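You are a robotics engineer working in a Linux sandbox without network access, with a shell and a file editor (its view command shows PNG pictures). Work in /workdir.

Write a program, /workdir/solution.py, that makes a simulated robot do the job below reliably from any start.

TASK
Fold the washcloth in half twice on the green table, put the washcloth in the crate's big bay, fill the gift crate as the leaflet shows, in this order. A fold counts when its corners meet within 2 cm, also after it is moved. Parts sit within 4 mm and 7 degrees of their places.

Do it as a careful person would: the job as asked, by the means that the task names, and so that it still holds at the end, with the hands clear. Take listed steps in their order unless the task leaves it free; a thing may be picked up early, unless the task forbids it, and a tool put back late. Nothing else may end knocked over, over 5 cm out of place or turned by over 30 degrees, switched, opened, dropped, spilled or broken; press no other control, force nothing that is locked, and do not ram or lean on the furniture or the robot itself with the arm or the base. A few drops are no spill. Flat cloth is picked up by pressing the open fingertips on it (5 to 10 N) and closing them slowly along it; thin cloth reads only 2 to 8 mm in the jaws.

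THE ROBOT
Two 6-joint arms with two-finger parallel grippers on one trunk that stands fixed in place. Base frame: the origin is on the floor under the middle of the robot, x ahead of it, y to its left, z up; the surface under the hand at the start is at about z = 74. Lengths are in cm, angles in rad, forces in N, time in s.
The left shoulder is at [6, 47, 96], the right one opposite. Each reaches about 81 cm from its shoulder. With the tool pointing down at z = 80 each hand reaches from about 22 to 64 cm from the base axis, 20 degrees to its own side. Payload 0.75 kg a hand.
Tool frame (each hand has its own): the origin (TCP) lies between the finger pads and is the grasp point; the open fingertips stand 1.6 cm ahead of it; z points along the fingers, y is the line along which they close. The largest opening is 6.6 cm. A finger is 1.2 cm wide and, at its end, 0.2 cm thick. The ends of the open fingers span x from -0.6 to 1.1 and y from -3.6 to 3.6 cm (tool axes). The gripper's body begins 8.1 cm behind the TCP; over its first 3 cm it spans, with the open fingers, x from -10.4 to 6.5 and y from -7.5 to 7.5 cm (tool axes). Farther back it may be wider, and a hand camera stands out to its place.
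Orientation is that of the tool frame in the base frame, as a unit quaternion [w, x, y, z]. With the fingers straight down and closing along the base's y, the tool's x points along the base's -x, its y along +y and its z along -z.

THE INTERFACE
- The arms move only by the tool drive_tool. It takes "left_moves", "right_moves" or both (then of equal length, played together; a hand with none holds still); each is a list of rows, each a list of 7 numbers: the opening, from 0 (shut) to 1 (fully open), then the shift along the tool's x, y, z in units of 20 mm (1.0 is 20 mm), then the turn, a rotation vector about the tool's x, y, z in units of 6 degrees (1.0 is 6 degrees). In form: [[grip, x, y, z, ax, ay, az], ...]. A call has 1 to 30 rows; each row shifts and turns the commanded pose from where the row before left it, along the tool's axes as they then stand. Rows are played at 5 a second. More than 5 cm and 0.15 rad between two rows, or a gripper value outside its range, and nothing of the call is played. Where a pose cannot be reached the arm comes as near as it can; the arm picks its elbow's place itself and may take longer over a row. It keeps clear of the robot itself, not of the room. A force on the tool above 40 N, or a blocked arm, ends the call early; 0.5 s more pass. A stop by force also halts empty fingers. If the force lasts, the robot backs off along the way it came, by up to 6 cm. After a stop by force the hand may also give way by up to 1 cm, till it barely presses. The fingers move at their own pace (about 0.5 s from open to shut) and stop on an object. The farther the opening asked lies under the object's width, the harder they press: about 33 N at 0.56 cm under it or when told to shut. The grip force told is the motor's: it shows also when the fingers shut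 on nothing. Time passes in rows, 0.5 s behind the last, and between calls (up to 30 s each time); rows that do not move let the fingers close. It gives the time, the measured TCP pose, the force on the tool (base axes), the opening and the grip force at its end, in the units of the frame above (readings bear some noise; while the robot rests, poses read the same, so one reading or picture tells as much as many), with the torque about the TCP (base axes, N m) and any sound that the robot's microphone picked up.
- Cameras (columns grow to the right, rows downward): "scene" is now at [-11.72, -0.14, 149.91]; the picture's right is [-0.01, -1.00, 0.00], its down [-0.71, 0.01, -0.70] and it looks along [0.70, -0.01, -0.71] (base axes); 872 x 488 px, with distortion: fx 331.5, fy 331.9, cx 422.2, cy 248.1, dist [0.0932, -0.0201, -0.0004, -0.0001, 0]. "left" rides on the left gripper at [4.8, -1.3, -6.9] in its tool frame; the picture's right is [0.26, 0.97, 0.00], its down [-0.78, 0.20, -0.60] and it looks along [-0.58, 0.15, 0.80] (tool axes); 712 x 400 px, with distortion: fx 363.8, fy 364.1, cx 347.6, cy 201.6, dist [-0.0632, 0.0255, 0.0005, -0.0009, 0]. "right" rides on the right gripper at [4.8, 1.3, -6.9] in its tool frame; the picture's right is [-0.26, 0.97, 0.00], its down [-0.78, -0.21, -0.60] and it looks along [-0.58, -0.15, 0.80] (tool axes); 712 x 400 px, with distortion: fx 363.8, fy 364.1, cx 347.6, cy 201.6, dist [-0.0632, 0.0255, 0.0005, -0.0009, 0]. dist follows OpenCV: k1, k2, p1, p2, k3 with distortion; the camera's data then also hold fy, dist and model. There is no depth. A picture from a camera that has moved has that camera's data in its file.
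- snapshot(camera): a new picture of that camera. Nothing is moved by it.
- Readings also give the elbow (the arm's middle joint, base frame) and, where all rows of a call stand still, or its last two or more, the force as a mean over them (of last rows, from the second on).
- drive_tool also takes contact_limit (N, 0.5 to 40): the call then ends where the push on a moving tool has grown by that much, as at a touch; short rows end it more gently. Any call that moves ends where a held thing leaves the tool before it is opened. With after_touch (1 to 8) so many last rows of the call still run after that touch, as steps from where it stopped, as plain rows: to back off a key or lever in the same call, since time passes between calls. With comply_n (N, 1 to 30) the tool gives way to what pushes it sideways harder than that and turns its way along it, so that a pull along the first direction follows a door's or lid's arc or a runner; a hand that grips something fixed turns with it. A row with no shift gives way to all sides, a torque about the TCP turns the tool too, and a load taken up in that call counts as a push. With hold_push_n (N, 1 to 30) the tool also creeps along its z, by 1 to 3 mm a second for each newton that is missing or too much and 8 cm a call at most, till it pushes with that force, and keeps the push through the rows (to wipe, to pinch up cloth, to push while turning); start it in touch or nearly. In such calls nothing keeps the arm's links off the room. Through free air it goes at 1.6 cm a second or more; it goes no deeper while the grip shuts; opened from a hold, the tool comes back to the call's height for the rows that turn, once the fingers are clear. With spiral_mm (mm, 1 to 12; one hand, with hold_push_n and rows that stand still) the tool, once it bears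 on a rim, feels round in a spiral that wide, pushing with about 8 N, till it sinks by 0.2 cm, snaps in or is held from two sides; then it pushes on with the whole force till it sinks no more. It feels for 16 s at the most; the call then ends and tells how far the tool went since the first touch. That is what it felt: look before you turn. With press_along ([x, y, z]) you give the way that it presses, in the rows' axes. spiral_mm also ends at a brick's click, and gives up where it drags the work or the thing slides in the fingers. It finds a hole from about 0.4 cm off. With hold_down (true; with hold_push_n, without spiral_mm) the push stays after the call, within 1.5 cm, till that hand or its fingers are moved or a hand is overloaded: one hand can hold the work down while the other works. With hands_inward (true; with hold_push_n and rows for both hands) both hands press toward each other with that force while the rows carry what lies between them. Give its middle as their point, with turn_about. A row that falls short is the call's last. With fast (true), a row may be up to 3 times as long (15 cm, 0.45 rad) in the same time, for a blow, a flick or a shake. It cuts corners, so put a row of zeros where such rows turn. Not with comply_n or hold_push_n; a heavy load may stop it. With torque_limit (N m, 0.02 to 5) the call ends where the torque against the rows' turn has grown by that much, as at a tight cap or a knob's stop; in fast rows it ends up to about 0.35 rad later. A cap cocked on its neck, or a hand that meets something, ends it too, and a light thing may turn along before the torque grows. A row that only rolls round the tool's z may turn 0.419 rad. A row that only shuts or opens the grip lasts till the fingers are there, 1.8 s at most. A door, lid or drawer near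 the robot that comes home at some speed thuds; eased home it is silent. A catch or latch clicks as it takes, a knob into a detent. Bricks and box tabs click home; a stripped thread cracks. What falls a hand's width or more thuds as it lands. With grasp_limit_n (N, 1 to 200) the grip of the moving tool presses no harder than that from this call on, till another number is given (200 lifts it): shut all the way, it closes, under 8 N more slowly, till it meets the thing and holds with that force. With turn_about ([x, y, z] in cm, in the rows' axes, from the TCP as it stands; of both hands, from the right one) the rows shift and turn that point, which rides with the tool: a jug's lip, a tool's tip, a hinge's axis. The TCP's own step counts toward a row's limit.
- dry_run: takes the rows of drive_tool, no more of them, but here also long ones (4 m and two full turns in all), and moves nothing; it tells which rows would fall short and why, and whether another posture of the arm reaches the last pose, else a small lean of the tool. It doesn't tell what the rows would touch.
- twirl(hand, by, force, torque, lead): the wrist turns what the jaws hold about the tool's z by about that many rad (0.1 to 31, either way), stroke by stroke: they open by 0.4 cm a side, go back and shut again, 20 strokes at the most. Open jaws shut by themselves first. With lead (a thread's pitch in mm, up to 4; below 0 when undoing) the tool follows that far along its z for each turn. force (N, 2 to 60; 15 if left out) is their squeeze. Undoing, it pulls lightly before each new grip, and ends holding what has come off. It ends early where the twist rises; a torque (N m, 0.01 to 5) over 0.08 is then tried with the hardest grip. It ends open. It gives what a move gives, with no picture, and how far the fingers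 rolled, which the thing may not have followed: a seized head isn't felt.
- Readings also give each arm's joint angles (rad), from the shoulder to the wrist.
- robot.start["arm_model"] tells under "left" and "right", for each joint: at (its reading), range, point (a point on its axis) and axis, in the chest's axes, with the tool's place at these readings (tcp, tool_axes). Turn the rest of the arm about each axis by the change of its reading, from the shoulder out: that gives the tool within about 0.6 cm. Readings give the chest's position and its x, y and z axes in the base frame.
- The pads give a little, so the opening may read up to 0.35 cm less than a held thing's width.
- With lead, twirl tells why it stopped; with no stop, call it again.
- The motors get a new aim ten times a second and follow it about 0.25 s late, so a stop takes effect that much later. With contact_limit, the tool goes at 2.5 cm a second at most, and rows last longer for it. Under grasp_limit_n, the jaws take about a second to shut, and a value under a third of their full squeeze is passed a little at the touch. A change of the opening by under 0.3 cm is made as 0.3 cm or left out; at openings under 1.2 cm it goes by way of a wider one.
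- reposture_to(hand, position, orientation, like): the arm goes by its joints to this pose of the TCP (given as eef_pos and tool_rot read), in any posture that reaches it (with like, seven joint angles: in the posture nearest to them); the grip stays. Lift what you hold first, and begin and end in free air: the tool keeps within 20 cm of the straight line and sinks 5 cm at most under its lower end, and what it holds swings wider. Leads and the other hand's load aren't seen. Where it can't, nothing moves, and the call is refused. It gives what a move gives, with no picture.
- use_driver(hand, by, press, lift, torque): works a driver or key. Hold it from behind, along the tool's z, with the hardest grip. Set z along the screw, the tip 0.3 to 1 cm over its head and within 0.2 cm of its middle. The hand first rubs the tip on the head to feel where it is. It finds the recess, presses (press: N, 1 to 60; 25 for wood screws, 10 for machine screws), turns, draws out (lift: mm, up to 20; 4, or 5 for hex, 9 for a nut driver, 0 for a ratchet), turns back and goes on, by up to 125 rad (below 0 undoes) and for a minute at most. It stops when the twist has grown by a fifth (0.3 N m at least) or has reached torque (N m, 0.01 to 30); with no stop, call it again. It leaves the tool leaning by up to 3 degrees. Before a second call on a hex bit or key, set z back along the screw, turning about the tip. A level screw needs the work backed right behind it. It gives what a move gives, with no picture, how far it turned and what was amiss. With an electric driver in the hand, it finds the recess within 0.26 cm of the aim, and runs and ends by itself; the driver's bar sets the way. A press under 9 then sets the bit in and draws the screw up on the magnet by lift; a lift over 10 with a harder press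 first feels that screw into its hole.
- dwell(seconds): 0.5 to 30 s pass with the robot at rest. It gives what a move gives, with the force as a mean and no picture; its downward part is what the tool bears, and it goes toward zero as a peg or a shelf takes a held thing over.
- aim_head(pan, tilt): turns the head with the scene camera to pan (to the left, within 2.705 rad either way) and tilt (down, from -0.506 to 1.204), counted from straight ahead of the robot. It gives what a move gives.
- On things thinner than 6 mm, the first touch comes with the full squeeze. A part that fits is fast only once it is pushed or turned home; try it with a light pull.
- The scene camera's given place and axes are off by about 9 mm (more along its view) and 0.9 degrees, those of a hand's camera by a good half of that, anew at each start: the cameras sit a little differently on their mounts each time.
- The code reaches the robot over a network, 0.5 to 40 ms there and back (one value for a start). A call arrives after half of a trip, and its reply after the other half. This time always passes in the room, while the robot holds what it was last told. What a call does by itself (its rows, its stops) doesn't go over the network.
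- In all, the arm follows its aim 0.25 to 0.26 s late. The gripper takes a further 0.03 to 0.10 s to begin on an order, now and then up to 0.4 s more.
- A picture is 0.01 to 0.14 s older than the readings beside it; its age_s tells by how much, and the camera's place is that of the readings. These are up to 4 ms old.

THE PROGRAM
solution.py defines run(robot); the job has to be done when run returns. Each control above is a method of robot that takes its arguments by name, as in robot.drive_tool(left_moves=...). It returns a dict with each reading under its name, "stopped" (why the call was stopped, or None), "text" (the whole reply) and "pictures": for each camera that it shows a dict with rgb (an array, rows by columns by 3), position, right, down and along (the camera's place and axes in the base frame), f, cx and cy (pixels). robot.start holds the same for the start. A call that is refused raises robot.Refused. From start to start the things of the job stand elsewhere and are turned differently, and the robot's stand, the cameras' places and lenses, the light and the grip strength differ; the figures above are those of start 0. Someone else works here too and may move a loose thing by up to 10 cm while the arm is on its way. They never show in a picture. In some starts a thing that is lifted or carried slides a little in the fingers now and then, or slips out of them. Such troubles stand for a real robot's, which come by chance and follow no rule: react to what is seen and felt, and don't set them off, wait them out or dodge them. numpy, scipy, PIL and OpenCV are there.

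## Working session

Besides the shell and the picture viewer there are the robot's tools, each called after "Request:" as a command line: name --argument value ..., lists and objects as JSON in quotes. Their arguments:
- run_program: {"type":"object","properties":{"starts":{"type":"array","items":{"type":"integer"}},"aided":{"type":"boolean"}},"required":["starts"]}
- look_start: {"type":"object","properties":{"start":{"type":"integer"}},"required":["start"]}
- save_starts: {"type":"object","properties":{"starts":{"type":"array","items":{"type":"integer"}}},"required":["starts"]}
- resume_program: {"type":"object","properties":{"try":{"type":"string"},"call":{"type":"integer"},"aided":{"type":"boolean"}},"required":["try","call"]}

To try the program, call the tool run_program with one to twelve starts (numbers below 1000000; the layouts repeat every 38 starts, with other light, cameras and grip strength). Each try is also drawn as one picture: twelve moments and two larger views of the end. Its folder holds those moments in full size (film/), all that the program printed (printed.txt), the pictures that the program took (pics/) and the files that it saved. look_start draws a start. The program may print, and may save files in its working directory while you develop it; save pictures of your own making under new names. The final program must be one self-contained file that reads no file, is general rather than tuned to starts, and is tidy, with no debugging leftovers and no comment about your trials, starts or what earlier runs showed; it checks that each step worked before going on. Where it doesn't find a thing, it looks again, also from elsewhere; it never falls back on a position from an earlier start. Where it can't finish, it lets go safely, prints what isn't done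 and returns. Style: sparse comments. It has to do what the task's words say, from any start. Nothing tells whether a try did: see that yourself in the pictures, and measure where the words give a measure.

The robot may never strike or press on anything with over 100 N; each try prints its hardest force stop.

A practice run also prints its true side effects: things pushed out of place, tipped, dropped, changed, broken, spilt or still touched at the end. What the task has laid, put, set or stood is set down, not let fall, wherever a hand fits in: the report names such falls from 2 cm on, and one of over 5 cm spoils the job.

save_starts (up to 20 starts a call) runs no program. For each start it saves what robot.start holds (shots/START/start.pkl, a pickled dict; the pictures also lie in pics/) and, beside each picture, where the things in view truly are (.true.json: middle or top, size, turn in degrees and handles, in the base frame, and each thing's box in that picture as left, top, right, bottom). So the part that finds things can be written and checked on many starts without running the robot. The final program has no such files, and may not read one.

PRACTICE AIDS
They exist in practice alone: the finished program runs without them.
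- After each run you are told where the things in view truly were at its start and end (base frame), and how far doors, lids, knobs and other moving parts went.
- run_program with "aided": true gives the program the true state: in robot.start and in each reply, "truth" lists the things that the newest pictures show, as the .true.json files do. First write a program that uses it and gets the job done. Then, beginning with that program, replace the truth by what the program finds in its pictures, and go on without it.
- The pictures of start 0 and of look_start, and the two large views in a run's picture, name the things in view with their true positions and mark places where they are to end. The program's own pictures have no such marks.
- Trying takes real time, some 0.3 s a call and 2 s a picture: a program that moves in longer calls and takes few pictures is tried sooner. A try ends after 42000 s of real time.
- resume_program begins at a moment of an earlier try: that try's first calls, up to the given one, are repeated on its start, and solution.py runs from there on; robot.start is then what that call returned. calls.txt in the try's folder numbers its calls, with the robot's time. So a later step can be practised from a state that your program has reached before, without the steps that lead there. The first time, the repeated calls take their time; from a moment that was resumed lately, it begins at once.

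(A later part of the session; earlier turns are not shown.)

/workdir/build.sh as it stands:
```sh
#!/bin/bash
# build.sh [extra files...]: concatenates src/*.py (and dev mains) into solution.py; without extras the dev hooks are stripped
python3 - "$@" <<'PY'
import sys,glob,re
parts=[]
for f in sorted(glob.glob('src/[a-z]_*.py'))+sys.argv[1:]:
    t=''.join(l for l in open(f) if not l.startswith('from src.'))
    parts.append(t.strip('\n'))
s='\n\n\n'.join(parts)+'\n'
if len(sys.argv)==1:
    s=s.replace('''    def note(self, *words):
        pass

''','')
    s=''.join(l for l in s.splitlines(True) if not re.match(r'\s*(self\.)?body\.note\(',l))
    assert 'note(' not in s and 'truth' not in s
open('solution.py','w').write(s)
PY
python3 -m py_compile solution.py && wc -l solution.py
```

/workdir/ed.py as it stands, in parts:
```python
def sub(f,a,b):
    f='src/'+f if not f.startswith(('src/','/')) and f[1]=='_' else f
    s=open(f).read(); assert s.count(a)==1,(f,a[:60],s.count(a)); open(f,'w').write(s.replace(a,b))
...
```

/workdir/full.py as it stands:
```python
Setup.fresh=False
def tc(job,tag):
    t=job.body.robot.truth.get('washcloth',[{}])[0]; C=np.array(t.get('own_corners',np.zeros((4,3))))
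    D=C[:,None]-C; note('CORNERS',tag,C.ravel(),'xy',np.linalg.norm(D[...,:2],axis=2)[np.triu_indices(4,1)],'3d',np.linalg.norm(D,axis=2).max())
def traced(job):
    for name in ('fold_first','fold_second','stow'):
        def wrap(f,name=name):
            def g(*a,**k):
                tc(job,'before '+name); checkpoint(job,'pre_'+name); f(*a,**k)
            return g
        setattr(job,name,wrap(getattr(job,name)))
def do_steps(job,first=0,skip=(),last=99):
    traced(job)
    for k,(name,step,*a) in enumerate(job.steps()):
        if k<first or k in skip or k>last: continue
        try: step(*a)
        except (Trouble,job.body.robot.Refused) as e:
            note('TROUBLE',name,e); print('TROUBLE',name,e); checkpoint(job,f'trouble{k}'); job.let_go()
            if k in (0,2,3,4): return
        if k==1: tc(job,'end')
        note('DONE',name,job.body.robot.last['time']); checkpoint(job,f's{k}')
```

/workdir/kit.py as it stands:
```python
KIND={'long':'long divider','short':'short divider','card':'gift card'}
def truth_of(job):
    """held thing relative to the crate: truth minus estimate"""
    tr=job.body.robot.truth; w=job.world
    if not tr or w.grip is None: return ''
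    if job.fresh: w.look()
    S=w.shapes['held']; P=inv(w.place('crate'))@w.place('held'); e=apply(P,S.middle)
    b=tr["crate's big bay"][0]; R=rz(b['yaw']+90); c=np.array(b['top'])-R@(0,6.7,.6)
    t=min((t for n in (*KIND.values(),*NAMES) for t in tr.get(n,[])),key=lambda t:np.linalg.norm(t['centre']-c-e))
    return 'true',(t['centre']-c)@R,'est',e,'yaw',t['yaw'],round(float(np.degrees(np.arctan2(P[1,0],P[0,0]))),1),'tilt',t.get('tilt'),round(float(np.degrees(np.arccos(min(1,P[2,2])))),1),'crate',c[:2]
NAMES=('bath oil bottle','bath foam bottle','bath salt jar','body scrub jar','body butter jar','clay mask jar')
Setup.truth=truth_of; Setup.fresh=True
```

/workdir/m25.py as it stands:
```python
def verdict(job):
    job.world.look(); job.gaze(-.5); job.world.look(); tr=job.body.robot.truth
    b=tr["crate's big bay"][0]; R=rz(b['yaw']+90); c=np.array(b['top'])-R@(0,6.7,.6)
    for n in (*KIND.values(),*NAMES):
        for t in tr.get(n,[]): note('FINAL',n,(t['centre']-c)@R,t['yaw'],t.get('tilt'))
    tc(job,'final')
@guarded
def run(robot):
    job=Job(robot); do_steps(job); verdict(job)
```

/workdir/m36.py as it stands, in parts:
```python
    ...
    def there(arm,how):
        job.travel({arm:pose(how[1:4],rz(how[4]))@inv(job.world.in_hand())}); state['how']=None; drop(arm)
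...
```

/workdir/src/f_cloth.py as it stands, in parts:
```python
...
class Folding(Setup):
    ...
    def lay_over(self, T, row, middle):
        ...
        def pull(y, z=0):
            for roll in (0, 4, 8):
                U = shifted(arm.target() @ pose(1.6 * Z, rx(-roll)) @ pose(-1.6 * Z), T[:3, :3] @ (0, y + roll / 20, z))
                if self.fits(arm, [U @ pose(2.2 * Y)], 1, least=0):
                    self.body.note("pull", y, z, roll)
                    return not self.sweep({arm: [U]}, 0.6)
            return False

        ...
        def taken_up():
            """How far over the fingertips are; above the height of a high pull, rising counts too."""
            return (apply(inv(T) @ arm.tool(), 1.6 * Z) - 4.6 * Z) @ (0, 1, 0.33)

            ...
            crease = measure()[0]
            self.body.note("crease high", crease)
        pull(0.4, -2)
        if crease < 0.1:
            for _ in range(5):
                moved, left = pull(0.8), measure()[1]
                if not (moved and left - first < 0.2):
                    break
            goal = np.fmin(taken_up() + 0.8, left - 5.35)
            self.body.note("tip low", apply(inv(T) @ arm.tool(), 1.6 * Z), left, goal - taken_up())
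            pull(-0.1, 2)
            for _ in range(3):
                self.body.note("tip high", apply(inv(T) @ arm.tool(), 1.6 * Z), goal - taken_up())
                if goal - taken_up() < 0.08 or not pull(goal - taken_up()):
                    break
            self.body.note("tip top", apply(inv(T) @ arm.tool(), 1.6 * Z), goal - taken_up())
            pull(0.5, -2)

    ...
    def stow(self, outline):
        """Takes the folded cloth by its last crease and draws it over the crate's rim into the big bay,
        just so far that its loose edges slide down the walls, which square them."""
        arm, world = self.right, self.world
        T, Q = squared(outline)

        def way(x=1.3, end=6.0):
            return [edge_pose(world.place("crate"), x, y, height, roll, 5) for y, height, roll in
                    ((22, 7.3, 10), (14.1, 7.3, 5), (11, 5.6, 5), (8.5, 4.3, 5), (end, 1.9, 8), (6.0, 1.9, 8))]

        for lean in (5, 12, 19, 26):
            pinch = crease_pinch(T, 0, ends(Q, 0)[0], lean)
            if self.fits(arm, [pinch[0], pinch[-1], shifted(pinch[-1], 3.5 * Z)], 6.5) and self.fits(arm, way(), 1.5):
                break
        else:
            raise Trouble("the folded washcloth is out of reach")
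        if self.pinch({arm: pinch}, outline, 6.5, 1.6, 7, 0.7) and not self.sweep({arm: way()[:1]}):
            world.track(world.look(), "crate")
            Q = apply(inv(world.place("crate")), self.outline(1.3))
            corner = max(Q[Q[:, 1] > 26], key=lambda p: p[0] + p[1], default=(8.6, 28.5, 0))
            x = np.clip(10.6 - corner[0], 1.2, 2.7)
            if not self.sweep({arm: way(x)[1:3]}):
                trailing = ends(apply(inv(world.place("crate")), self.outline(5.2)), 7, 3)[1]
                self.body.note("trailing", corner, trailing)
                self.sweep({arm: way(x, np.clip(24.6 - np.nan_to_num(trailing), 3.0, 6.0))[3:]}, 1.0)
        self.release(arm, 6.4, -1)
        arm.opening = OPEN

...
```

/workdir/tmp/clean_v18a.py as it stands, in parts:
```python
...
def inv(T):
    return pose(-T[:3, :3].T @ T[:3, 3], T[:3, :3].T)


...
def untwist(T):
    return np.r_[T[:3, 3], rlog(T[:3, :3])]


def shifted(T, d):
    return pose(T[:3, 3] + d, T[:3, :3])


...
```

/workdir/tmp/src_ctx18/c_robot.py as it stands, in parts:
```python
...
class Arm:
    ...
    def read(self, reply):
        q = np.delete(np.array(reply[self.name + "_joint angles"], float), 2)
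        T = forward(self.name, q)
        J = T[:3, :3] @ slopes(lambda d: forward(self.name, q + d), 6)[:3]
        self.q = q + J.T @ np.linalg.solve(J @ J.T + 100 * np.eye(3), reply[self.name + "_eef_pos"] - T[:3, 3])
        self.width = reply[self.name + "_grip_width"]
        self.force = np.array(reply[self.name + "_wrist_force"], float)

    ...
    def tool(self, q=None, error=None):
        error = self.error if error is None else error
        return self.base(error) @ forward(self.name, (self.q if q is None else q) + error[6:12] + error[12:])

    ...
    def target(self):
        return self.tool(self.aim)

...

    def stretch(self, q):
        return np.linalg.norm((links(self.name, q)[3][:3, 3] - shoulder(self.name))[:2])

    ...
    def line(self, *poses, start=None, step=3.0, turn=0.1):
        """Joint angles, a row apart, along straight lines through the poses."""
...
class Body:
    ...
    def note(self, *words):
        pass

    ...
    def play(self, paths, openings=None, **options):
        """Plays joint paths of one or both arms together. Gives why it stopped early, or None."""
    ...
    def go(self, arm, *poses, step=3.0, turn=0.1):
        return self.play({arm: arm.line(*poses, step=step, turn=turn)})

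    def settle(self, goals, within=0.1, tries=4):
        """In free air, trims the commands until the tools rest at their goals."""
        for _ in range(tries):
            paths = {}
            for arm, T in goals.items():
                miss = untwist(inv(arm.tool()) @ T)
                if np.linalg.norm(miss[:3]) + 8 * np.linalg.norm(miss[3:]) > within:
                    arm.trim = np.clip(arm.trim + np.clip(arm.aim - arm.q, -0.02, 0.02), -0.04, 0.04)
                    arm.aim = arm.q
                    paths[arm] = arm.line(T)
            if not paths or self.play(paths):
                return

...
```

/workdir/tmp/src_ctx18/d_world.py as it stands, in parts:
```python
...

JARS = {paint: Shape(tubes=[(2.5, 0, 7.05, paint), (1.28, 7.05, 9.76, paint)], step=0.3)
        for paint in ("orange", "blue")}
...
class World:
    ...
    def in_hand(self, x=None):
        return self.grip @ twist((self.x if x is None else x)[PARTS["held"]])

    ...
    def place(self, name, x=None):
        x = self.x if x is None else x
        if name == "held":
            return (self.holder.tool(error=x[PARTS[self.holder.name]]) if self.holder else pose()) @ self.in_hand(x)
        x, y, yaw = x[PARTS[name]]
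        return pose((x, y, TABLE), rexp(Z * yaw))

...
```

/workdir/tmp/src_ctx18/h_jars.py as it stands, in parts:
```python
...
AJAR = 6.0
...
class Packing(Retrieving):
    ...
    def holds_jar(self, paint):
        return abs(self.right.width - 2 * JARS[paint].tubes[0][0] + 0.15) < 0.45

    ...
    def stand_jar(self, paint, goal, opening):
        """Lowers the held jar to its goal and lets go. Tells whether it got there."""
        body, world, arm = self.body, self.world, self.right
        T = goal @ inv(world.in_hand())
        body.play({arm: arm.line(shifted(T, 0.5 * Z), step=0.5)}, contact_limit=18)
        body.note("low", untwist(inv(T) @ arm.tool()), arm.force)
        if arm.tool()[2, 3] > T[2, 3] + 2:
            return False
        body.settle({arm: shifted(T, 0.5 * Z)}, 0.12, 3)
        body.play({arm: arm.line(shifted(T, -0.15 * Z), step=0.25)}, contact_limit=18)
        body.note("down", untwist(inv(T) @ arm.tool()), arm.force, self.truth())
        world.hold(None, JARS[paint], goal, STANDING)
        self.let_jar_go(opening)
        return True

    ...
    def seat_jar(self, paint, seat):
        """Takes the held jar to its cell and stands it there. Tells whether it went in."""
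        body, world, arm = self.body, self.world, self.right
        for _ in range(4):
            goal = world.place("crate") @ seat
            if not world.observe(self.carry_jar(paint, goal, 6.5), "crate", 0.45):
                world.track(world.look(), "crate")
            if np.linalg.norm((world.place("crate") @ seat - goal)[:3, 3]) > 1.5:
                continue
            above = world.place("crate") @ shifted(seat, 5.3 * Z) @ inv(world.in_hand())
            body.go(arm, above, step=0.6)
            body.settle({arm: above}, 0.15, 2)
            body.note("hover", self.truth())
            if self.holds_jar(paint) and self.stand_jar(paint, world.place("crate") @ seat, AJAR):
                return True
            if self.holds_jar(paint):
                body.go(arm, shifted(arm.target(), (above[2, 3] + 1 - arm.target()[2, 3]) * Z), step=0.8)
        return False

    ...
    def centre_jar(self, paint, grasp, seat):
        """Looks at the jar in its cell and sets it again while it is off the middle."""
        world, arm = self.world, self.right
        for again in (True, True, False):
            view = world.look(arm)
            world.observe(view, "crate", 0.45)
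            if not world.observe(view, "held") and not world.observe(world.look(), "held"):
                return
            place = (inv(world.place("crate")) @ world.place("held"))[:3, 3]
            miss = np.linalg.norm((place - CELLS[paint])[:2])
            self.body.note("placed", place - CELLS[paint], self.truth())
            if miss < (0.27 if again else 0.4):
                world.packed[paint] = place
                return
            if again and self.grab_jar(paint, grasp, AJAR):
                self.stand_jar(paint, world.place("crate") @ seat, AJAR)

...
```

```bash
cd /workdir && cp -r src tmp/src_ctx19 && cat > tmp/e.py <<'E'
from ed import *
sub('src/d_world.py','(2.5, 0, 7.05, paint), (1.28, 7.05, 9.76, paint)','(2.5, 0, 7.2, paint), (1.26, 7.2, 9.72, paint)')
sub('src/c_robot.py','''                    arm.trim = np.clip(arm.trim + np.clip(arm.aim - arm.q, -0.02, 0.02), -0.04, 0.04)
''','''                    arm.make_up()
''')
sub('src/c_robot.py','''    def stretch(self, q):''','''    def make_up(self):
        """Adds to all further commands what the joints now lack."""
        self.trim = np.clip(self.trim + np.clip(self.aim - self.q, -0.02, 0.02), -0.04, 0.04)

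    def stretch(self, q):''')
sub('src/h_jars.py','''        """Lowers the held jar to its goal and lets go. Tells whether it got there."""
        body, world, arm = self.body, self.world, self.right
        T = goal @ inv(world.in_hand())
        body.play({arm: arm.line(shifted(T, 0.5 * Z), step=0.5)}, contact_limit=18)
        body.note("low", untwist(inv(T) @ arm.tool()), arm.force)
''','''        """Lowers the held jar to its goal, in stages that keep it on the line, and lets go. Tells whether it got there."""
        body, world, arm = self.body, self.world, self.right
        T = goal @ inv(world.in_hand())
        stages = [height for height in (5.9, 5.4, 4.9, 3.6, 2.2) if T[2, 3] + height < arm.target()[2, 3] - 0.2]
        for height in (*stages, 0.5):
            arm.make_up()
            stopped = body.play({arm: arm.line(shifted(T, height * Z), step=0.5)}, contact_limit=18)
            body.note("stage", height, stopped, (arm.tool() - shifted(T, height * Z))[:3, 3], arm.force)
            if stopped or (height < 4 and arm.tool()[2, 3] > T[2, 3] + height + 0.7):
                break
        body.note("low", untwist(inv(T) @ arm.tool()), arm.force)
''')
sub('src/h_jars.py','''            if np.linalg.norm((world.place("crate") @ seat - goal)[:3, 3]) > 1.5:
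                continue
            above = world.place("crate") @ shifted(seat, 5.3 * Z) @ inv(world.in_hand())
            body.go(arm, above, step=0.6)
            body.settle({arm: above}, 0.15, 2)
            body.note("hover", self.truth())
            if self.holds_jar(paint) and self.stand_jar(paint, world.place("crate") @ seat, AJAR):
                return True
            if self.holds_jar(paint):
                body.go(arm, shifted(arm.target(), (above[2, 3] + 1 - arm.target()[2, 3]) * Z), step=0.8)
''','''            if np.linalg.norm((world.place("crate") @ seat - goal)[:3, 3]) > 1.5:
                continue
            above = arm.target()
            body.note("hover", self.truth())
            if self.stand_jar(paint, world.place("crate") @ seat, AJAR):
                return True
            if self.holds_jar(paint):
                body.go(arm, shifted(arm.target(), (above - arm.target())[2, 3] * Z), step=0.8)
''')
sub('src/h_jars.py','(0.27 if again else 0.4)','(0.24 if again else 0.4)')
sub('src/f_cloth.py','goal = np.fmin(taken_up() + 0.8, left - 5.35)','goal = np.fmin(taken_up() + 1.05, left - 5.1)')
sub('src/f_cloth.py','''            for _ in range(3):
                self.body.note("tip high"''','''            for _ in range(4):
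                self.body.note("tip high"''')
sub('src/f_cloth.py','not pull(goal - taken_up())','not pull(min(0.3, goal - taken_up()))')
sub('src/f_cloth.py','np.clip(10.6 - corner[0], 1.2, 2.7)','np.clip(11.0 - corner[0], 1.2, 3.0)')
E
python3 -c "exec(open('tmp/e.py').read())" && grep -n "def travel" -A32 src/e_setup.py; grep -h "trailing" runs/09[457]*/log.txt runs/102*/log.txt | sed 's/.*trailing \[ *//' | awk '{printf "%s ",$1}'
```

```text
80:    def travel(self, goals, last=None):
81-        """Takes hands to their goals; one of them may be held back to arrive last."""
82-        for _ in range(3):
83-            for arm in goals:
84-                if arm.adrift():
85-                    self.body.anchor(arm)
86-            paths = {arm: arm.eased(self.route(arm, goal)) for arm, goal in goals.items()}
87-            if last:
88-                wait = max(len(path) for arm, path in paths.items() if arm is not last) + 4 - len(paths[last])
89-                paths[last] = [last.aim] * wait + paths[last]
90-            stopped = self.body.play(paths)
91-            if not stopped:
92-                return
93-            if "left the tool" in stopped:
94-                raise Slip("something has slipped out of the fingers")
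95-            self.body.play({arm: arm.swing(arm.aim + (0, -0.07, -0.03, 0, 0.1, 0), step=0.9) for arm in goals})
96-        raise Trouble(f"an arm was stopped on its way ({stopped})")
97-
98-    def sweep(self, keys, step=1.5, **options):
99-        """Moves hands in step with each other along straight lines through their poses."""
100-        paths = {arm: [] for arm in keys}
101-        for legs in zip(*(zip([arm.target(), *poses], poses) for arm, poses in keys.items())):
102-            moves = np.array([untwist(inv(A) @ B) for A, B in legs])
103-            n = int(max(np.linalg.norm(moves[:, :3], axis=1).max() / step,
104-                        np.linalg.norm(moves[:, 3:], axis=1).max() / 0.12)) + 1
105-            for arm, (A, B) in zip(keys, legs):
106-                paths[arm] += [arm.joints(blend(A, B, (i + 1) / n)) for i in range(n)]
107-        return self.body.play(paths, **options)
108-
109-    def park(self, *arms):
110-        goals = {arm: PARK[arm.name] for arm in arms or self.arms
111-                 if arm.lost or not np.allclose(arm.target(), PARK[arm.name], atol=0.3)}
112-        if goals:
8.97 7.87 8.84 7.42 8.65 7.93 8.68 8.64 8.47 7.15 8.47 8.13 8.16 8.04 7.92 6.74 8.04 7.67 7.83 8. 8.22 7.32 8.8 8.84 8.29 7.28 8.4 8.07 8.06 8.18 9.03 9.24 
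```

```bash
cd /workdir && ./build.sh spy.py kit.py full.py m25.py
```

```text
2507 solution.py
```

Request:
run_program --starts '[695377,567290,868645,717696,969800,83642,100,71,644675,739623,577294,785135]' --aided true

```text
start 695377: the program ran to its end; ended at 510 s after 385 calls; force stops 0; side effects: none; picture: runs/120_start695377/film.png
truly, at the start (base frame, cm): washcloth middle [41.7, 5.5, 74.4], its own corners [[26.9, 20.2, 74.3], [26.7, -9.2, 74.3], [56.0, -9.1, 74.4], [56.7, 19.8, 74.3]], 99% lying open; green table top [65.5, -3.0, 74.0], turned -90.0 degrees; crate's big bay top [38.3, -23.3, 74.6], turned -90.0 degrees; long divider middle [36.5, 33.0, 76.5], turned -87.0 degrees; short divider middle [31.8, 36.0, 76.5], turned -87.0 degrees; short divider middle [27.3, 35.7, 76.5], turned -87.0 degrees; gift card middle [30.2, 25.5, 77.2], turned -87.0 degrees; bath oil bottle middle [70.1, -33.4, 78.9], turned 177.0 degrees; bath foam bottle middle [64.5, -51.7, 78.9], turned -120.0 degrees; bath salt jar middle [55.1, -22.5, 77.7], turned 51.0 degrees; body scrub jar middle [56.6, -43.9, 77.7], turned -79.0 degrees; body butter jar middle [66.1, -19.9, 77.2], turned 173.0 degrees; clay mask jar middle [73.6, -42.9, 77.2], turned 152.0 degrees; lane divider middle [61.0, -80.5, 76.9], turned -90.0 degrees; lane divider middle [61.0, -85.5, 76.9], turned -90.0 degrees; divider rack middle [32.0, 32.8, 74.7], turned -87.0 degrees
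truly, at the end (base frame, cm): washcloth middle [40.4, -20.9, 76.1], its own corners [[47.1, -13.8, 76.6], [46.4, -14.9, 77.7], [46.7, -13.9, 77.6], [47.3, -14.4, 76.7]], 23% lying open; green table top [65.5, -3.0, 74.0], turned -90.0 degrees; crate's big bay top [38.3, -23.3, 74.6], turned -90.0 degrees; long divider middle [38.2, -40.1, 76.7], turned 180.0 degrees; short divider middle [41.4, -40.1, 76.7], turned -90.0 degrees; short divider middle [34.9, -40.1, 76.7], turned -90.0 degrees; gift card middle [27.9, -24.0, 78.0], turned -90.0 degrees; bath oil bottle middle [44.7, -36.8, 79.5], turned -150.0 degrees; bath foam bottle middle [44.6, -43.3, 79.5], turned -70.0 degrees; bath salt jar middle [38.2, -36.8, 78.3], turned 69.0 degrees; body scrub jar middle [38.1, -43.4, 78.3], turned -127.0 degrees; body butter jar middle [31.6, -37.0, 77.8], turned 104.0 degrees; clay mask jar middle [31.8, -43.3, 77.8], turned 102.0 degrees; divider rack middle [31.7, 32.8, 74.7], turned -86.0 degrees; gift crate middle [38.0, -30.0, 76.6], turned -90.0 degrees

start 567290: the program ran to its end; ended at 518 s after 371 calls; force stops 0; side effects: none; picture: runs/120_start567290/film.png
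truly, at the start (base frame, cm): washcloth middle [44.5, -5.7, 74.4], its own corners [[29.9, 9.4, 74.3], [29.3, -20.0, 74.3], [58.5, -20.5, 74.4], [59.7, 8.5, 74.3]], 100% lying open; green table top [65.5, -13.0, 74.0], turned -90.0 degrees; crate's big bay top [38.3, -33.3, 74.6], turned -90.0 degrees; long divider middle [40.3, 28.5, 76.5], turned -86.0 degrees; short divider middle [35.6, 31.4, 76.5], turned -86.0 degrees; short divider middle [31.1, 31.0, 76.5], turned -86.0 degrees; gift card middle [34.1, 20.8, 77.2], turned -86.0 degrees; bath oil bottle middle [66.7, -34.1, 78.9], turned -150.0 degrees; bath foam bottle middle [65.0, -25.6, 78.9], turned 150.0 degrees; bath salt jar middle [75.6, -42.3, 77.7], turned 21.0 degrees; body scrub jar middle [56.0, -50.1, 77.7], turned -22.0 degrees; body butter jar middle [58.2, -34.7, 77.2], turned -111.0 degrees; clay mask jar middle [66.9, -46.7, 77.2], turned 20.0 degrees; gift crate middle [38.0, -40.0, 76.6], turned -90.0 degrees; divider rack middle [35.8, 28.2, 74.7], turned -86.0 degrees
truly, at the end (base frame, cm): washcloth middle [40.3, -31.0, 76.0], its own corners [[46.6, -24.8, 74.9], [46.9, -24.8, 76.8], [47.6, -23.8, 76.0], [47.4, -23.8, 75.4]], 25% lying open; green table top [65.5, -13.0, 74.0], turned -90.0 degrees; crate's big bay top [38.5, -33.3, 74.6], turned -90.0 degrees; long divider middle [38.6, -50.1, 76.7], turned -180.0 degrees; short divider middle [41.8, -50.1, 76.7], turned -90.0 degrees; short divider middle [35.4, -50.0, 76.7], turned -90.0 degrees; gift card middle [28.1, -34.1, 78.0], turned -90.0 degrees; bath oil bottle middle [45.1, -46.8, 79.5], turned -117.0 degrees; bath foam bottle middle [44.9, -53.4, 79.5], turned 175.0 degrees; bath salt jar middle [38.7,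 -46.9, 78.3], turned -27.0 degrees; body scrub jar middle [38.6, -53.4, 78.3], turned -63.0 degrees; body butter jar middle [32.1, -46.9, 77.8], turned -168.0 degrees; clay mask jar middle [32.1, -53.4, 77.8], turned -31.0 degrees; gift crate middle [38.2, -40.0, 76.6], turned -90.0 degrees; divider rack middle [35.7, 28.2, 74.7], turned -86.0 degrees

start 868645: the program ran to its end; ended at 537 s after 400 calls; force stops 0; side effects: none; picture: runs/120_start868645/film.png
truly, at the start (base frame, cm): washcloth middle [48.0, -3.7, 74.4], its own corners [[34.2, 11.9, 74.3], [32.1, -17.4, 74.3], [61.3, -19.2, 74.4], [63.9, 9.7, 74.3]], 99% lying open; green table top [65.5, -13.0, 74.0], turned -90.0 degrees; crate's big bay top [38.3, -33.3, 74.6], turned -90.0 degrees; long divider middle [49.7, 30.9, 76.5], turned -103.0 degrees; short divider middle [46.0, 35.0, 76.5], turned -103.0 degrees; short divider middle [41.6, 36.1, 76.5], turned -103.0 degrees; gift card middle [41.5, 25.4, 77.2], turned -103.0 degrees; bath oil bottle middle [64.2, -40.3, 78.9], turned -91.0 degrees; bath foam bottle middle [64.7, -60.0, 78.9], turned 73.0 degrees; bath salt jar middle [72.4, -41.8, 77.7], turned 24.0 degrees; body scrub jar middle [69.4, -52.4, 77.7], turned 0.0 degrees; body butter jar middle [61.0, -29.1, 77.2], turned -119.0 degrees; clay mask jar middle [56.8, -40.6, 77.2], turned -102.0 degrees; lane divider middle [61.0, -90.5, 76.9], turned -90.0 degrees
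truly, at the end (base frame, cm): washcloth middle [40.0, -31.3, 75.9], its own corners [[46.5, -24.2, 74.9], [47.4, -25.8, 76.8], [47.5, -24.5, 76.0], [47.4, -24.6, 75.4]], 24% lying open; green table top [65.5, -13.0, 74.0], turned -90.0 degrees; crate's big bay top [38.3, -33.3, 74.6], turned -90.0 degrees; long divider middle [38.3, -50.1, 76.7], turned 180.0 degrees; short divider middle [41.5, -50.2, 76.7], turned -90.0 degrees; short divider middle [35.1, -50.2, 76.7], turned -91.0 degrees; gift card middle [28.0, -34.0, 78.0], turned -90.0 degrees; bath oil bottle middle [45.0, -46.9, 79.5], turned -53.0 degrees; bath foam bottle middle [44.8, -53.6, 79.5], turned 145.0 degrees; bath salt jar middle [38.4, -46.9, 78.3], turned -25.0 degrees; body scrub jar middle [38.4, -53.4, 78.3], turned 50.0 degrees; body butter jar middle [31.9, -46.8, 77.8], turned 178.0 degrees; clay mask jar middle [31.8, -53.4, 77.8], turned -147.0 degrees; gift crate middle [38.0, -40.0, 76.6], turned -90.0 degrees; divider rack middle [45.1, 32.0, 74.7], turned -103.0 degrees

start 717696: the program ran to its end; ended at 507 s after 381 calls; force stops 0; side effects: none; picture: runs/120_start717696/film.png
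truly, at the start (base frame, cm): washcloth middle [42.9, 5.5, 74.4], its own corners [[27.8, 19.9, 74.3], [28.3, -9.5, 74.3], [57.5, -8.8, 74.4], [57.6, 20.2, 74.3]], 99% lying open; green table top [65.5, -3.0, 74.0], turned -90.0 degrees; crate's big bay top [38.3, -23.3, 74.6], turned -90.0 degrees; long divider middle [49.3, 39.6, 76.5], turned -109.0 degrees; short divider middle [46.1, 44.1, 76.5], turned -109.0 degrees; short divider middle [41.9, 45.6, 76.5], turned -109.0 degrees; gift card middle [40.6, 35.0, 77.2], turned -109.0 degrees; bath oil bottle middle [69.6, -39.9, 78.9], turned -178.0 degrees; bath foam bottle middle [61.9, -33.8, 78.9], turned 31.0 degrees; bath salt jar middle [70.2, -23.8, 77.7], turned 34.0 degrees; body scrub jar middle [54.1, -42.9, 77.7], turned 10.0 degrees; body butter jar middle [57.3, -14.2, 77.2], turned 14.0 degrees; clay mask jar middle [53.5, -31.6, 77.2], turned -19.0 degrees; lane divider middle [61.0, -80.5, 76.9], turned -90.0 degrees; lane divider middle [61.0, -85.5, 76.9], turned -90.0 degrees; lane divider middle [61.0, -90.5, 76.9], turned -90.0 degrees
truly, at the end (base frame, cm): washcloth middle [39.9, -20.8, 76.0], its own corners [[46.4, -15.1, 74.9], [47.2, -14.6, 76.8], [47.5, -13.9, 76.2], [47.3, -14.0, 75.4]], 24% lying open; green table top [65.5, -3.0, 74.0], turned -90.0 degrees; crate's big bay top [38.2, -23.3, 74.6], turned -90.0 degrees; long divider middle [38.0, -40.1, 76.7], turned 180.0 degrees; short divider middle [41.3, -40.1, 76.7], turned -90.0 degrees; short divider middle [34.8, -40.1, 76.7], turned -91.0 degrees; gift card middle [27.9, -24.0, 78.0], turned -90.0 degrees; bath oil bottle middle [44.4, -36.8, 79.5], turned 130.0 degrees; bath foam bottle middle [44.5, -43.3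, 79.5], turned -27.0 degrees; bath salt jar middle [38.2, -36.7, 78.3], turned -34.0 degrees; body scrub jar middle [38.2, -43.4, 78.3], turned 50.0 degrees; body butter jar middle [31.7, -36.7, 77.8], turned 27.0 degrees; clay mask jar middle [31.6, -43.3, 77.8], turned -82.0 degrees; divider rack middle [44.9, 41.0, 74.7], turned -109.0 degrees; gift crate middle [37.9, -30.0, 76.6], turned -90.0 degrees

start 969800: the program ran to its end; ended at 492 s after 363 calls; force stops 0; side effects: none; picture: runs/120_start969800/film.png
truly, at the start (base frame, cm): washcloth middle [45.5, -4.1, 74.4], its own corners [[30.4, 10.4, 74.3], [30.9, -19.0, 74.3], [60.1, -18.3, 74.4], [60.2, 10.7, 74.3]], 100% lying open; green table top [65.5, -13.0, 74.0], turned -90.0 degrees; crate's big bay top [38.3, -33.3, 74.6], turned -90.0 degrees; long divider middle [49.1, 30.8, 76.5], turned -106.0 degrees; short divider middle [45.7, 35.1, 76.5], turned -106.0 degrees; short divider middle [41.3, 36.4, 76.5], turned -106.0 degrees; gift card middle [40.7, 25.7, 77.2], turned -106.0 degrees; bath oil bottle middle [53.6, -57.1, 78.9], turned -97.0 degrees; bath foam bottle middle [53.4, -24.9, 78.9], turned -158.0 degrees; bath salt jar middle [78.3, -44.5, 77.7], turned -5.0 degrees; body scrub jar middle [53.7, -37.0, 77.7], turned -8.0 degrees; body butter jar middle [64.5, -42.5, 77.2], turned 81.0 degrees; clay mask jar middle [68.6, -57.8, 77.2], turned 36.0 degrees; gift crate middle [38.0, -40.0, 76.6], turned -90.0 degrees; divider rack middle [44.8, 32.1, 74.7], turned -106.0 degrees
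truly, at the end (base frame, cm): washcloth middle [40.1, -31.1, 76.0], its own corners [[46.7, -24.2, 75.0], [47.6, -26.1, 77.2], [47.7, -25.2, 76.6], [47.7, -23.8, 75.7]], 25% lying open; green table top [65.5, -13.0, 74.0], turned -90.0 degrees; crate's big bay top [38.4, -33.3, 74.6], turned -90.0 degrees; long divider middle [38.5, -50.1, 76.7], turned -180.0 degrees; short divider middle [41.7, -50.1, 76.7], turned -90.0 degrees; short divider middle [35.3, -50.2, 76.7], turned -90.0 degrees; gift card middle [28.0, -34.1, 78.0], turned -90.0 degrees; bath oil bottle middle [44.7, -46.8, 79.5], turned -40.0 degrees; bath foam bottle middle [45.0, -53.2, 79.5], turned 127.0 degrees; bath salt jar middle [38.4, -46.9, 78.3], turned -63.0 degrees; body scrub jar middle [38.6, -53.5, 78.3], turned -64.0 degrees; body butter jar middle [31.9, -46.9, 77.8], turned 32.0 degrees; clay mask jar middle [31.9, -53.4, 77.8], turned 90.0 degrees; gift crate middle [38.1, -40.0, 76.6], turned -90.0 degrees; divider rack middle [44.9, 32.1, 74.7], turned -105.0 degrees

start 83642: the program ran to its end; ended at 520 s after 374 calls; force stops 0; side effects: none; picture: runs/120_start83642/film.png
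truly, at the start (base frame, cm): washcloth middle [50.5, -4.3, 74.4], its own corners [[34.8, 9.6, 74.3], [36.4, -19.7, 74.3], [65.6, -18.0, 74.4], [64.6, 11.0, 74.3]], 99% lying open; green table top [65.5, -13.0, 74.0], turned -90.0 degrees; crate's big bay top [38.3, -33.3, 74.6], turned -90.0 degrees; long divider middle [44.8, 26.4, 76.5], turned -66.0 degrees; short divider middle [39.4, 27.5, 76.5], turned -66.0 degrees; short divider middle [35.3, 25.6, 76.5], turned -66.0 degrees; gift card middle [41.6, 17.1, 77.2], turned -66.0 degrees; bath oil bottle middle [69.8, -46.2, 78.9], turned -117.0 degrees; bath foam bottle middle [53.4, -24.4, 78.9], turned -78.0 degrees; bath salt jar middle [74.1, -35.9, 77.7], turned 129.0 degrees; body scrub jar middle [54.3, -49.1, 77.7], turned -89.0 degrees; body butter jar middle [64.6, -26.0, 77.2], turned -66.0 degrees; clay mask jar middle [62.9, -36.8, 77.2], turned -95.0 degrees; gift crate middle [38.0, -40.0, 76.6], turned -90.0 degrees; divider rack middle [40.7, 24.5, 74.7], turned -66.0 degrees
truly, at the end (base frame, cm): washcloth middle [40.6, -31.9, 76.0], its own corners [[46.0, -24.9, 74.9], [46.4, -25.0, 77.1], [45.9, -23.8, 77.3], [47.0, -24.5, 75.5]], 25% lying open; green table top [65.5, -13.0, 74.0], turned -90.0 degrees; crate's big bay top [38.4, -33.3, 74.6], turned -90.0 degrees; long divider middle [38.3, -50.1, 76.7], turned -180.0 degrees; short divider middle [41.6, -50.1, 76.7], turned -90.0 degrees; short divider middle [35.1, -50.1, 76.7], turned -90.0 degrees; gift card middle [28.0, -34.0, 78.0], turned -90.0 degrees; bath oil bottle middle [45.0, -46.8, 79.5], turned -73.0 degrees; bath foam bottle middle [44.8, -53.3, 79.5], turned -148.0 degrees; bath salt jar middle [38.2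, -46.9, 78.3], turned 75.0 degrees; body scrub jar middle [38.4, -53.4, 78.3], turned -127.0 degrees; body butter jar middle [32.0, -46.9, 77.8], turned -41.0 degrees; clay mask jar middle [31.7, -53.5, 77.8], turned -149.0 degrees; gift crate middle [38.1, -40.0, 76.6], turned -90.0 degrees; divider rack middle [40.7, 24.5, 74.7], turned -66.0 degrees

start 100: the program ran to its end; ended at 484 s after 363 calls; force stops 0; side effects: none; picture: runs/120_start100/film.png
truly, at the start (base frame, cm): washcloth middle [49.2, 5.4, 74.4], its own corners [[34.4, 20.2, 74.3], [34.3, -9.2, 74.3], [63.5, -9.1, 74.4], [64.2, 19.9, 74.3]], 99% lying open; green table top [65.5, -3.0, 74.0], turned -90.0 degrees; crate's big bay top [38.3, -23.3, 74.6], turned -90.0 degrees; long divider middle [43.2, 34.3, 76.5], turned -115.0 degrees; short divider middle [40.5, 39.1, 76.5], turned -115.0 degrees; short divider middle [36.5, 41.1, 76.5], turned -115.0 degrees; gift card middle [34.1, 30.7, 77.2], turned -115.0 degrees; bath oil bottle middle [58.0, -41.8, 78.9], turned -51.0 degrees; bath foam bottle middle [70.1, -35.9, 78.9], turned 2.0 degrees; bath salt jar middle [61.8, -17.0, 77.7], turned 1.0 degrees; body scrub jar middle [69.2, -26.1, 77.7], turned 60.0 degrees; body butter jar middle [54.7, -23.3, 77.2], turned -86.0 degrees; clay mask jar middle [59.1, -30.8, 77.2], turned 101.0 degrees; gift crate middle [38.0, -30.0, 76.6], turned -90.0 degrees; divider rack middle [39.2, 36.2, 74.7], turned -115.0 degrees
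truly, at the end (base frame, cm): washcloth middle [40.2, -20.8, 76.0], its own corners [[47.0, -15.2, 75.0], [47.1, -15.0, 77.1], [47.6, -13.9, 76.8], [47.6, -13.9, 76.1]], 24% lying open; green table top [65.5, -3.0, 74.0], turned -90.0 degrees; crate's big bay top [38.2, -23.3, 74.6], turned -90.0 degrees; long divider middle [38.3, -40.1, 76.7], turned 180.0 degrees; short divider middle [41.4, -40.1, 76.7], turned -90.0 degrees; short divider middle [35.1, -40.2, 76.7], turned -90.0 degrees; gift card middle [27.9, -24.0, 78.0], turned -90.0 degrees; bath oil bottle middle [44.5, -36.9, 79.5], turned -13.0 degrees; bath foam bottle middle [44.8, -43.4, 79.5], turned 33.0 degrees; bath salt jar middle [38.3, -36.8, 78.3], turned 18.0 degrees; body scrub jar middle [38.4, -43.5, 78.3], turned 82.0 degrees; body butter jar middle [31.6, -36.9, 77.8], turned -66.0 degrees; clay mask jar middle [31.6, -43.4, 77.8], turned 35.0 degrees; divider rack middle [39.2, 36.2, 74.7], turned -115.0 degrees; gift crate middle [37.9, -30.0, 76.6], turned -90.0 degrees

start 71: the program ran to its end; ended at 524 s after 375 calls; force stops 0; side effects: none; picture: runs/120_start71/film.png
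truly, at the start (base frame, cm): washcloth middle [47.9, 0.6, 74.4], its own corners [[34.6, 16.3, 75.9], [31.7, -12.7, 74.3], [60.9, -15.2, 74.4], [64.0, 13.6, 74.3]], 99% lying open; green table top [70.5, -8.0, 74.0], turned -90.0 degrees; crate's big bay top [43.3, -28.3, 74.6], turned -90.0 degrees; long divider middle [42.7, 27.0, 76.5], turned -85.0 degrees; short divider middle [37.9, 29.8, 76.5], turned -85.0 degrees; short divider middle [33.5, 29.4, 76.5], turned -85.0 degrees; gift card middle [36.7, 19.2, 77.2], turned -85.0 degrees; bath oil bottle middle [76.4, -52.7, 78.9], turned -46.0 degrees; bath foam bottle middle [62.2, -45.5, 78.9], turned -86.0 degrees; bath salt jar middle [75.2, -39.9, 77.7], turned -126.0 degrees; body scrub jar middle [65.9, -33.8, 77.7], turned 144.0 degrees; body butter jar middle [59.9, -22.0, 77.2], turned -65.0 degrees; clay mask jar middle [71.1, -20.1, 77.2], turned 122.0 degrees; divider rack middle [38.2, 26.6, 74.7], turned -85.0 degrees
truly, at the end (base frame, cm): washcloth middle [44.7, -27.1, 76.0], its own corners [[50.6, -20.4, 75.4], [52.6, -21.7, 77.1], [52.7, -20.7, 76.9], [51.6, -20.1, 76.4]], 26% lying open; green table top [70.5, -8.0, 74.0], turned -90.0 degrees; crate's big bay top [43.4, -29.6, 74.6], turned -90.0 degrees; long divider middle [43.5, -46.5, 76.7], turned -180.0 degrees; short divider middle [46.6, -46.4, 76.7], turned -90.0 degrees; short divider middle [40.2, -46.5, 76.7], turned -89.0 degrees; gift card middle [33.0, -30.4, 78.0], turned -90.0 degrees; bath oil bottle middle [49.8, -43.3, 79.5], turned 3.0 degrees; bath foam bottle middle [49.7, -49.6, 79.5], turned -132.0 degrees; bath salt jar middle [43.6, -43.1, 78.3], turned -177.0 degrees; body scrub jar middle [43.4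, -49.8, 78.3], turned 177.0 degrees; body butter jar middle [36.8, -43.4, 77.8], turned -135.0 degrees; clay mask jar middle [37.0, -49.8, 77.8], turned 145.0 degrees; gift crate middle [43.1, -36.3, 76.6], turned -90.0 degrees; divider rack middle [38.2, 26.5, 74.7], turned -84.0 degrees

start 644675: the program ran to its end; ended at 487 s after 358 calls; force stops 0; side effects: none; picture: runs/120_start644675/film.png
truly, at the start (base frame, cm): washcloth middle [46.5, 0.1, 74.4], its own corners [[31.6, 14.8, 74.3], [31.6, -14.6, 74.3], [60.8, -14.4, 74.4], [61.4, 14.6, 74.3]], 99% lying open; green table top [65.5, -8.0, 74.0], turned -90.0 degrees; crate's big bay top [38.3, -28.3, 74.6], turned -90.0 degrees; long divider middle [40.1, 31.7, 76.5], turned -64.0 degrees; short divider middle [34.6, 32.6, 76.5], turned -64.0 degrees; short divider middle [30.6, 30.7, 76.5], turned -64.0 degrees; gift card middle [37.2, 22.3, 77.2], turned -64.0 degrees; bath oil bottle middle [67.8, -32.3, 78.9], turned -82.0 degrees; bath foam bottle middle [69.7, -42.9, 78.9], turned 36.0 degrees; bath salt jar middle [53.9, -19.5, 77.7], turned -65.0 degrees; body scrub jar middle [54.1, -43.2, 77.7], turned 61.0 degrees; body butter jar middle [64.9, -18.2, 77.2], turned -180.0 degrees; clay mask jar middle [53.9, -28.8, 77.2], turned -22.0 degrees; gift crate middle [38.0, -35.0, 76.6], turned -90.0 degrees; divider rack middle [36.0, 29.8, 74.7], turned -64.0 degrees
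truly, at the end (base frame, cm): washcloth middle [40.5, -26.3, 76.0], its own corners [[46.9, -18.8, 76.1], [47.2, -20.4, 77.0], [47.2, -19.2, 76.5], [47.3, -19.6, 75.8]], 25% lying open; green table top [65.5, -8.0, 74.0], turned -90.0 degrees; crate's big bay top [38.4, -28.3, 74.6], turned -90.0 degrees; long divider middle [38.3, -45.1, 76.7], turned 180.0 degrees; short divider middle [41.5, -45.1, 76.7], turned -90.0 degrees; short divider middle [35.1, -45.1, 76.7], turned 89.0 degrees; gift card middle [28.1, -28.9, 78.0], turned -90.0 degrees; bath oil bottle middle [44.8, -41.7, 79.5], turned -52.0 degrees; bath foam bottle middle [44.7, -48.4, 79.5], turned 78.0 degrees; bath salt jar middle [38.4, -41.9, 78.3], turned -50.0 degrees; body scrub jar middle [38.2, -48.3, 78.3], turned 10.0 degrees; body butter jar middle [31.9, -41.6, 77.8], turned 108.0 degrees; clay mask jar middle [31.9, -48.4, 77.8], turned -88.0 degrees; gift crate middle [38.1, -35.0, 76.6], turned -90.0 degrees; divider rack middle [35.8, 29.7, 74.7], turned -65.0 degrees

start 739623: the program ran to its end; ended at 518 s after 374 calls; force stops 0; side effects: none; picture: runs/120_start739623/film.png
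truly, at the start (base frame, cm): washcloth middle [50.2, 6.3, 74.4], its own corners [[35.3, 21.0, 74.3], [35.3, -8.4, 74.3], [64.5, -8.3, 74.4], [65.1, 20.7, 74.3]], 99% lying open; green table top [65.5, -3.0, 74.0], turned -90.0 degrees; crate's big bay top [38.3, -23.3, 74.6], turned -90.0 degrees; long divider middle [42.2, 33.0, 76.5], turned -122.0 degrees; short divider middle [40.1, 38.1, 76.5], turned -122.0 degrees; short divider middle [36.3, 40.5, 76.5], turned -122.0 degrees; gift card middle [32.7, 30.5, 77.2], turned -122.0 degrees; bath oil bottle middle [72.4, -37.7, 78.9], turned -147.0 degrees; bath foam bottle middle [71.1, -29.5, 78.9], turned -14.0 degrees; bath salt jar middle [65.2, -18.4, 77.7], turned 125.0 degrees; body scrub jar middle [64.7, -46.6, 77.7], turned -64.0 degrees; body butter jar middle [56.4, -16.5, 77.2], turned -49.0 degrees; clay mask jar middle [56.2, -28.7, 77.2], turned -105.0 degrees; lane divider middle [61.0, -80.5, 76.9], turned -90.0 degrees; lane divider middle [61.0, -85.5, 76.9], turned -90.0 degrees; lane divider middle [61.0, -90.5, 76.9], turned -90.0 degrees
truly, at the end (base frame, cm): washcloth middle [39.5, -20.7, 76.0], its own corners [[45.6, -13.8, 75.9], [47.4, -15.6, 76.9], [47.5, -14.2, 76.7], [46.9, -14.2, 76.1]], 26% lying open; green table top [65.5, -3.0, 74.0], turned -90.0 degrees; crate's big bay top [38.3, -23.2, 74.6], turned -90.0 degrees; long divider middle [38.1, -40.1, 76.7], turned 180.0 degrees; short divider middle [41.4, -40.1, 76.7], turned -90.0 degrees; short divider middle [34.9, -40.1, 76.7], turned -90.0 degrees; gift card middle [27.9, -23.9, 78.0], turned -90.0 degrees; bath oil bottle middle [44.9, -36.8, 79.5], turned 161.0 degrees; bath foam bottle middle [44.5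, -43.3, 79.5], turned 15.0 degrees; bath salt jar middle [38.1, -36.9, 78.3], turned 54.0 degrees; body scrub jar middle [38.1, -43.3, 78.3], turned -109.0 degrees; body butter jar middle [31.6, -36.8, 77.8], turned -126.0 degrees; clay mask jar middle [31.5, -43.3, 77.8], turned -170.0 degrees; divider rack middle [38.1, 35.5, 74.7], turned -122.0 degrees; gift crate middle [38.0, -29.9, 76.6], turned -90.0 degrees

start 577294: the program ran to its end; ended at 512 s after 369 calls; force stops 0; side effects: none; picture: runs/120_start577294/film.png
truly, at the start (base frame, cm): washcloth middle [47.7, 4.9, 74.4], its own corners [[32.6, 19.3, 74.3], [33.1, -10.1, 74.3], [62.3, -9.4, 74.4], [62.4, 19.6, 74.3]], 99% lying open; green table top [65.5, -3.0, 74.0], turned -90.0 degrees; crate's big bay top [38.3, -23.3, 74.6], turned -90.0 degrees; long divider middle [47.6, 38.2, 76.5], turned -71.0 degrees; short divider middle [42.3, 39.8, 76.5], turned -71.0 degrees; short divider middle [38.0, 38.3, 76.5], turned -71.0 degrees; gift card middle [43.6, 29.2, 77.2], turned -71.0 degrees; bath oil bottle middle [75.2, -42.9, 78.9], turned 33.0 degrees; bath foam bottle middle [67.7, -17.8, 78.9], turned 82.0 degrees; bath salt jar middle [65.8, -10.3, 77.7], turned 4.0 degrees; body scrub jar middle [59.2, -36.2, 77.7], turned -22.0 degrees; body butter jar middle [69.2, -32.4, 77.2], turned -99.0 degrees; clay mask jar middle [57.3, -17.2, 77.2], turned -152.0 degrees; divider rack middle [43.3, 36.7, 74.7], turned -71.0 degrees; lane divider middle [61.0, -80.5, 76.9], turned -90.0 degrees; lane divider middle [61.0, -85.5, 76.9], turned -90.0 degrees
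truly, at the end (base frame, cm): washcloth middle [40.5, -20.9, 76.1], its own corners [[46.9, -13.8, 76.8], [45.7, -14.9, 78.1], [45.4, -13.8, 78.5], [46.5, -13.8, 77.5]], 24% lying open; green table top [65.5, -3.0, 74.0], turned -90.0 degrees; crate's big bay top [38.4, -23.2, 74.6], turned -90.0 degrees; long divider middle [38.3, -40.1, 76.7], turned 180.0 degrees; short divider middle [41.5, -40.1, 76.7], turned -90.0 degrees; short divider middle [35.1, -40.1, 76.7], turned -91.0 degrees; gift card middle [28.1, -23.9, 78.0], turned -91.0 degrees; bath oil bottle middle [44.8, -37.0, 79.5], turned 73.0 degrees; bath foam bottle middle [44.7, -43.6, 79.5], turned 86.0 degrees; bath salt jar middle [38.4, -36.8, 78.3], turned -72.0 degrees; body scrub jar middle [38.3, -43.3, 78.3], turned -79.0 degrees; body butter jar middle [31.8, -36.7, 77.8], turned -150.0 degrees; clay mask jar middle [31.8, -43.3, 77.8], turned 132.0 degrees; divider rack middle [43.2, 36.7, 74.7], turned -71.0 degrees; gift crate middle [38.1, -29.9, 76.6], turned -90.0 degrees

start 785135: the program ran to its end; ended at 606 s after 456 calls; force stops 0; side effects: none; picture: runs/120_start785135/film.png
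truly, at the start (base frame, cm): washcloth middle [40.4, 4.0, 74.4], its own corners [[25.5, 18.6, 74.3], [25.5, -10.8, 74.3], [54.8, -10.5, 74.4], [55.3, 18.5, 74.3]], 99% lying open; green table top [65.5, -3.0, 74.0], turned -90.0 degrees; crate's big bay top [38.3, -23.3, 74.6], turned -90.0 degrees; long divider middle [46.2, 37.1, 76.5], turned -115.0 degrees; short divider middle [43.5, 41.9, 76.5], turned -115.0 degrees; short divider middle [39.4, 43.8, 76.5], turned -115.0 degrees; gift card middle [37.1, 33.4, 77.2], turned -115.0 degrees; bath oil bottle middle [71.6, -49.0, 78.9], turned 128.0 degrees; bath foam bottle middle [59.5, -47.2, 78.9], turned 89.0 degrees; bath salt jar middle [69.2, -34.8, 77.7], turned -129.0 degrees; body scrub jar middle [54.9, -54.1, 77.7], turned -99.0 degrees; body butter jar middle [56.3, -23.1, 77.2], turned -170.0 degrees; clay mask jar middle [69.3, -21.5, 77.2], turned -15.0 degrees; gift crate middle [38.0, -30.0, 76.6], turned -90.0 degrees; divider rack middle [42.2, 39.0, 74.7], turned -115.0 degrees; gift leaflet middle [72.9, 10.2, 87.3], turned -90.0 degrees
truly, at the end (base frame, cm): washcloth middle [40.1, -20.7, 76.0], its own corners [[46.6, -14.3, 75.2], [47.2, -14.9, 77.3], [47.6, -14.1, 77.1], [47.5, -14.0, 76.5]], 24% lying open; green table top [65.5, -3.0, 74.0], turned -90.0 degrees; crate's big bay top [38.5, -23.5, 74.6], turned -90.0 degrees; long divider middle [38.5, -40.3, 76.7], turned -180.0 degrees; short divider middle [41.7, -40.3, 76.7], turned -88.0 degrees; short divider middle [35.3, -40.4, 76.7], turned -90.0 degrees; gift card middle [28.1, -24.2, 78.0], turned -90.0 degrees; bath oil bottle middle [45.1, -37.4, 79.1], turned 25.0 degrees; bath foam bottle middle [55.9,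 -39.8, 76.5], turned 29.0 degrees; bath salt jar middle [38.7, -36.9, 78.3], turned 176.0 degrees; body scrub jar middle [38.6, -43.6, 78.3], turned -136.0 degrees; body butter jar middle [32.1, -37.0, 77.8], turned 120.0 degrees; clay mask jar middle [32.0, -43.6, 77.8], turned -78.0 degrees; divider rack middle [42.2, 39.0, 74.7], turned -115.0 degrees; gift crate middle [38.2, -30.2, 76.6], turned -90.0 degrees
TROUBLE the orange jar the orange jar was not found standing
TROUBLE the blue jar the blue jar was not found standing
```

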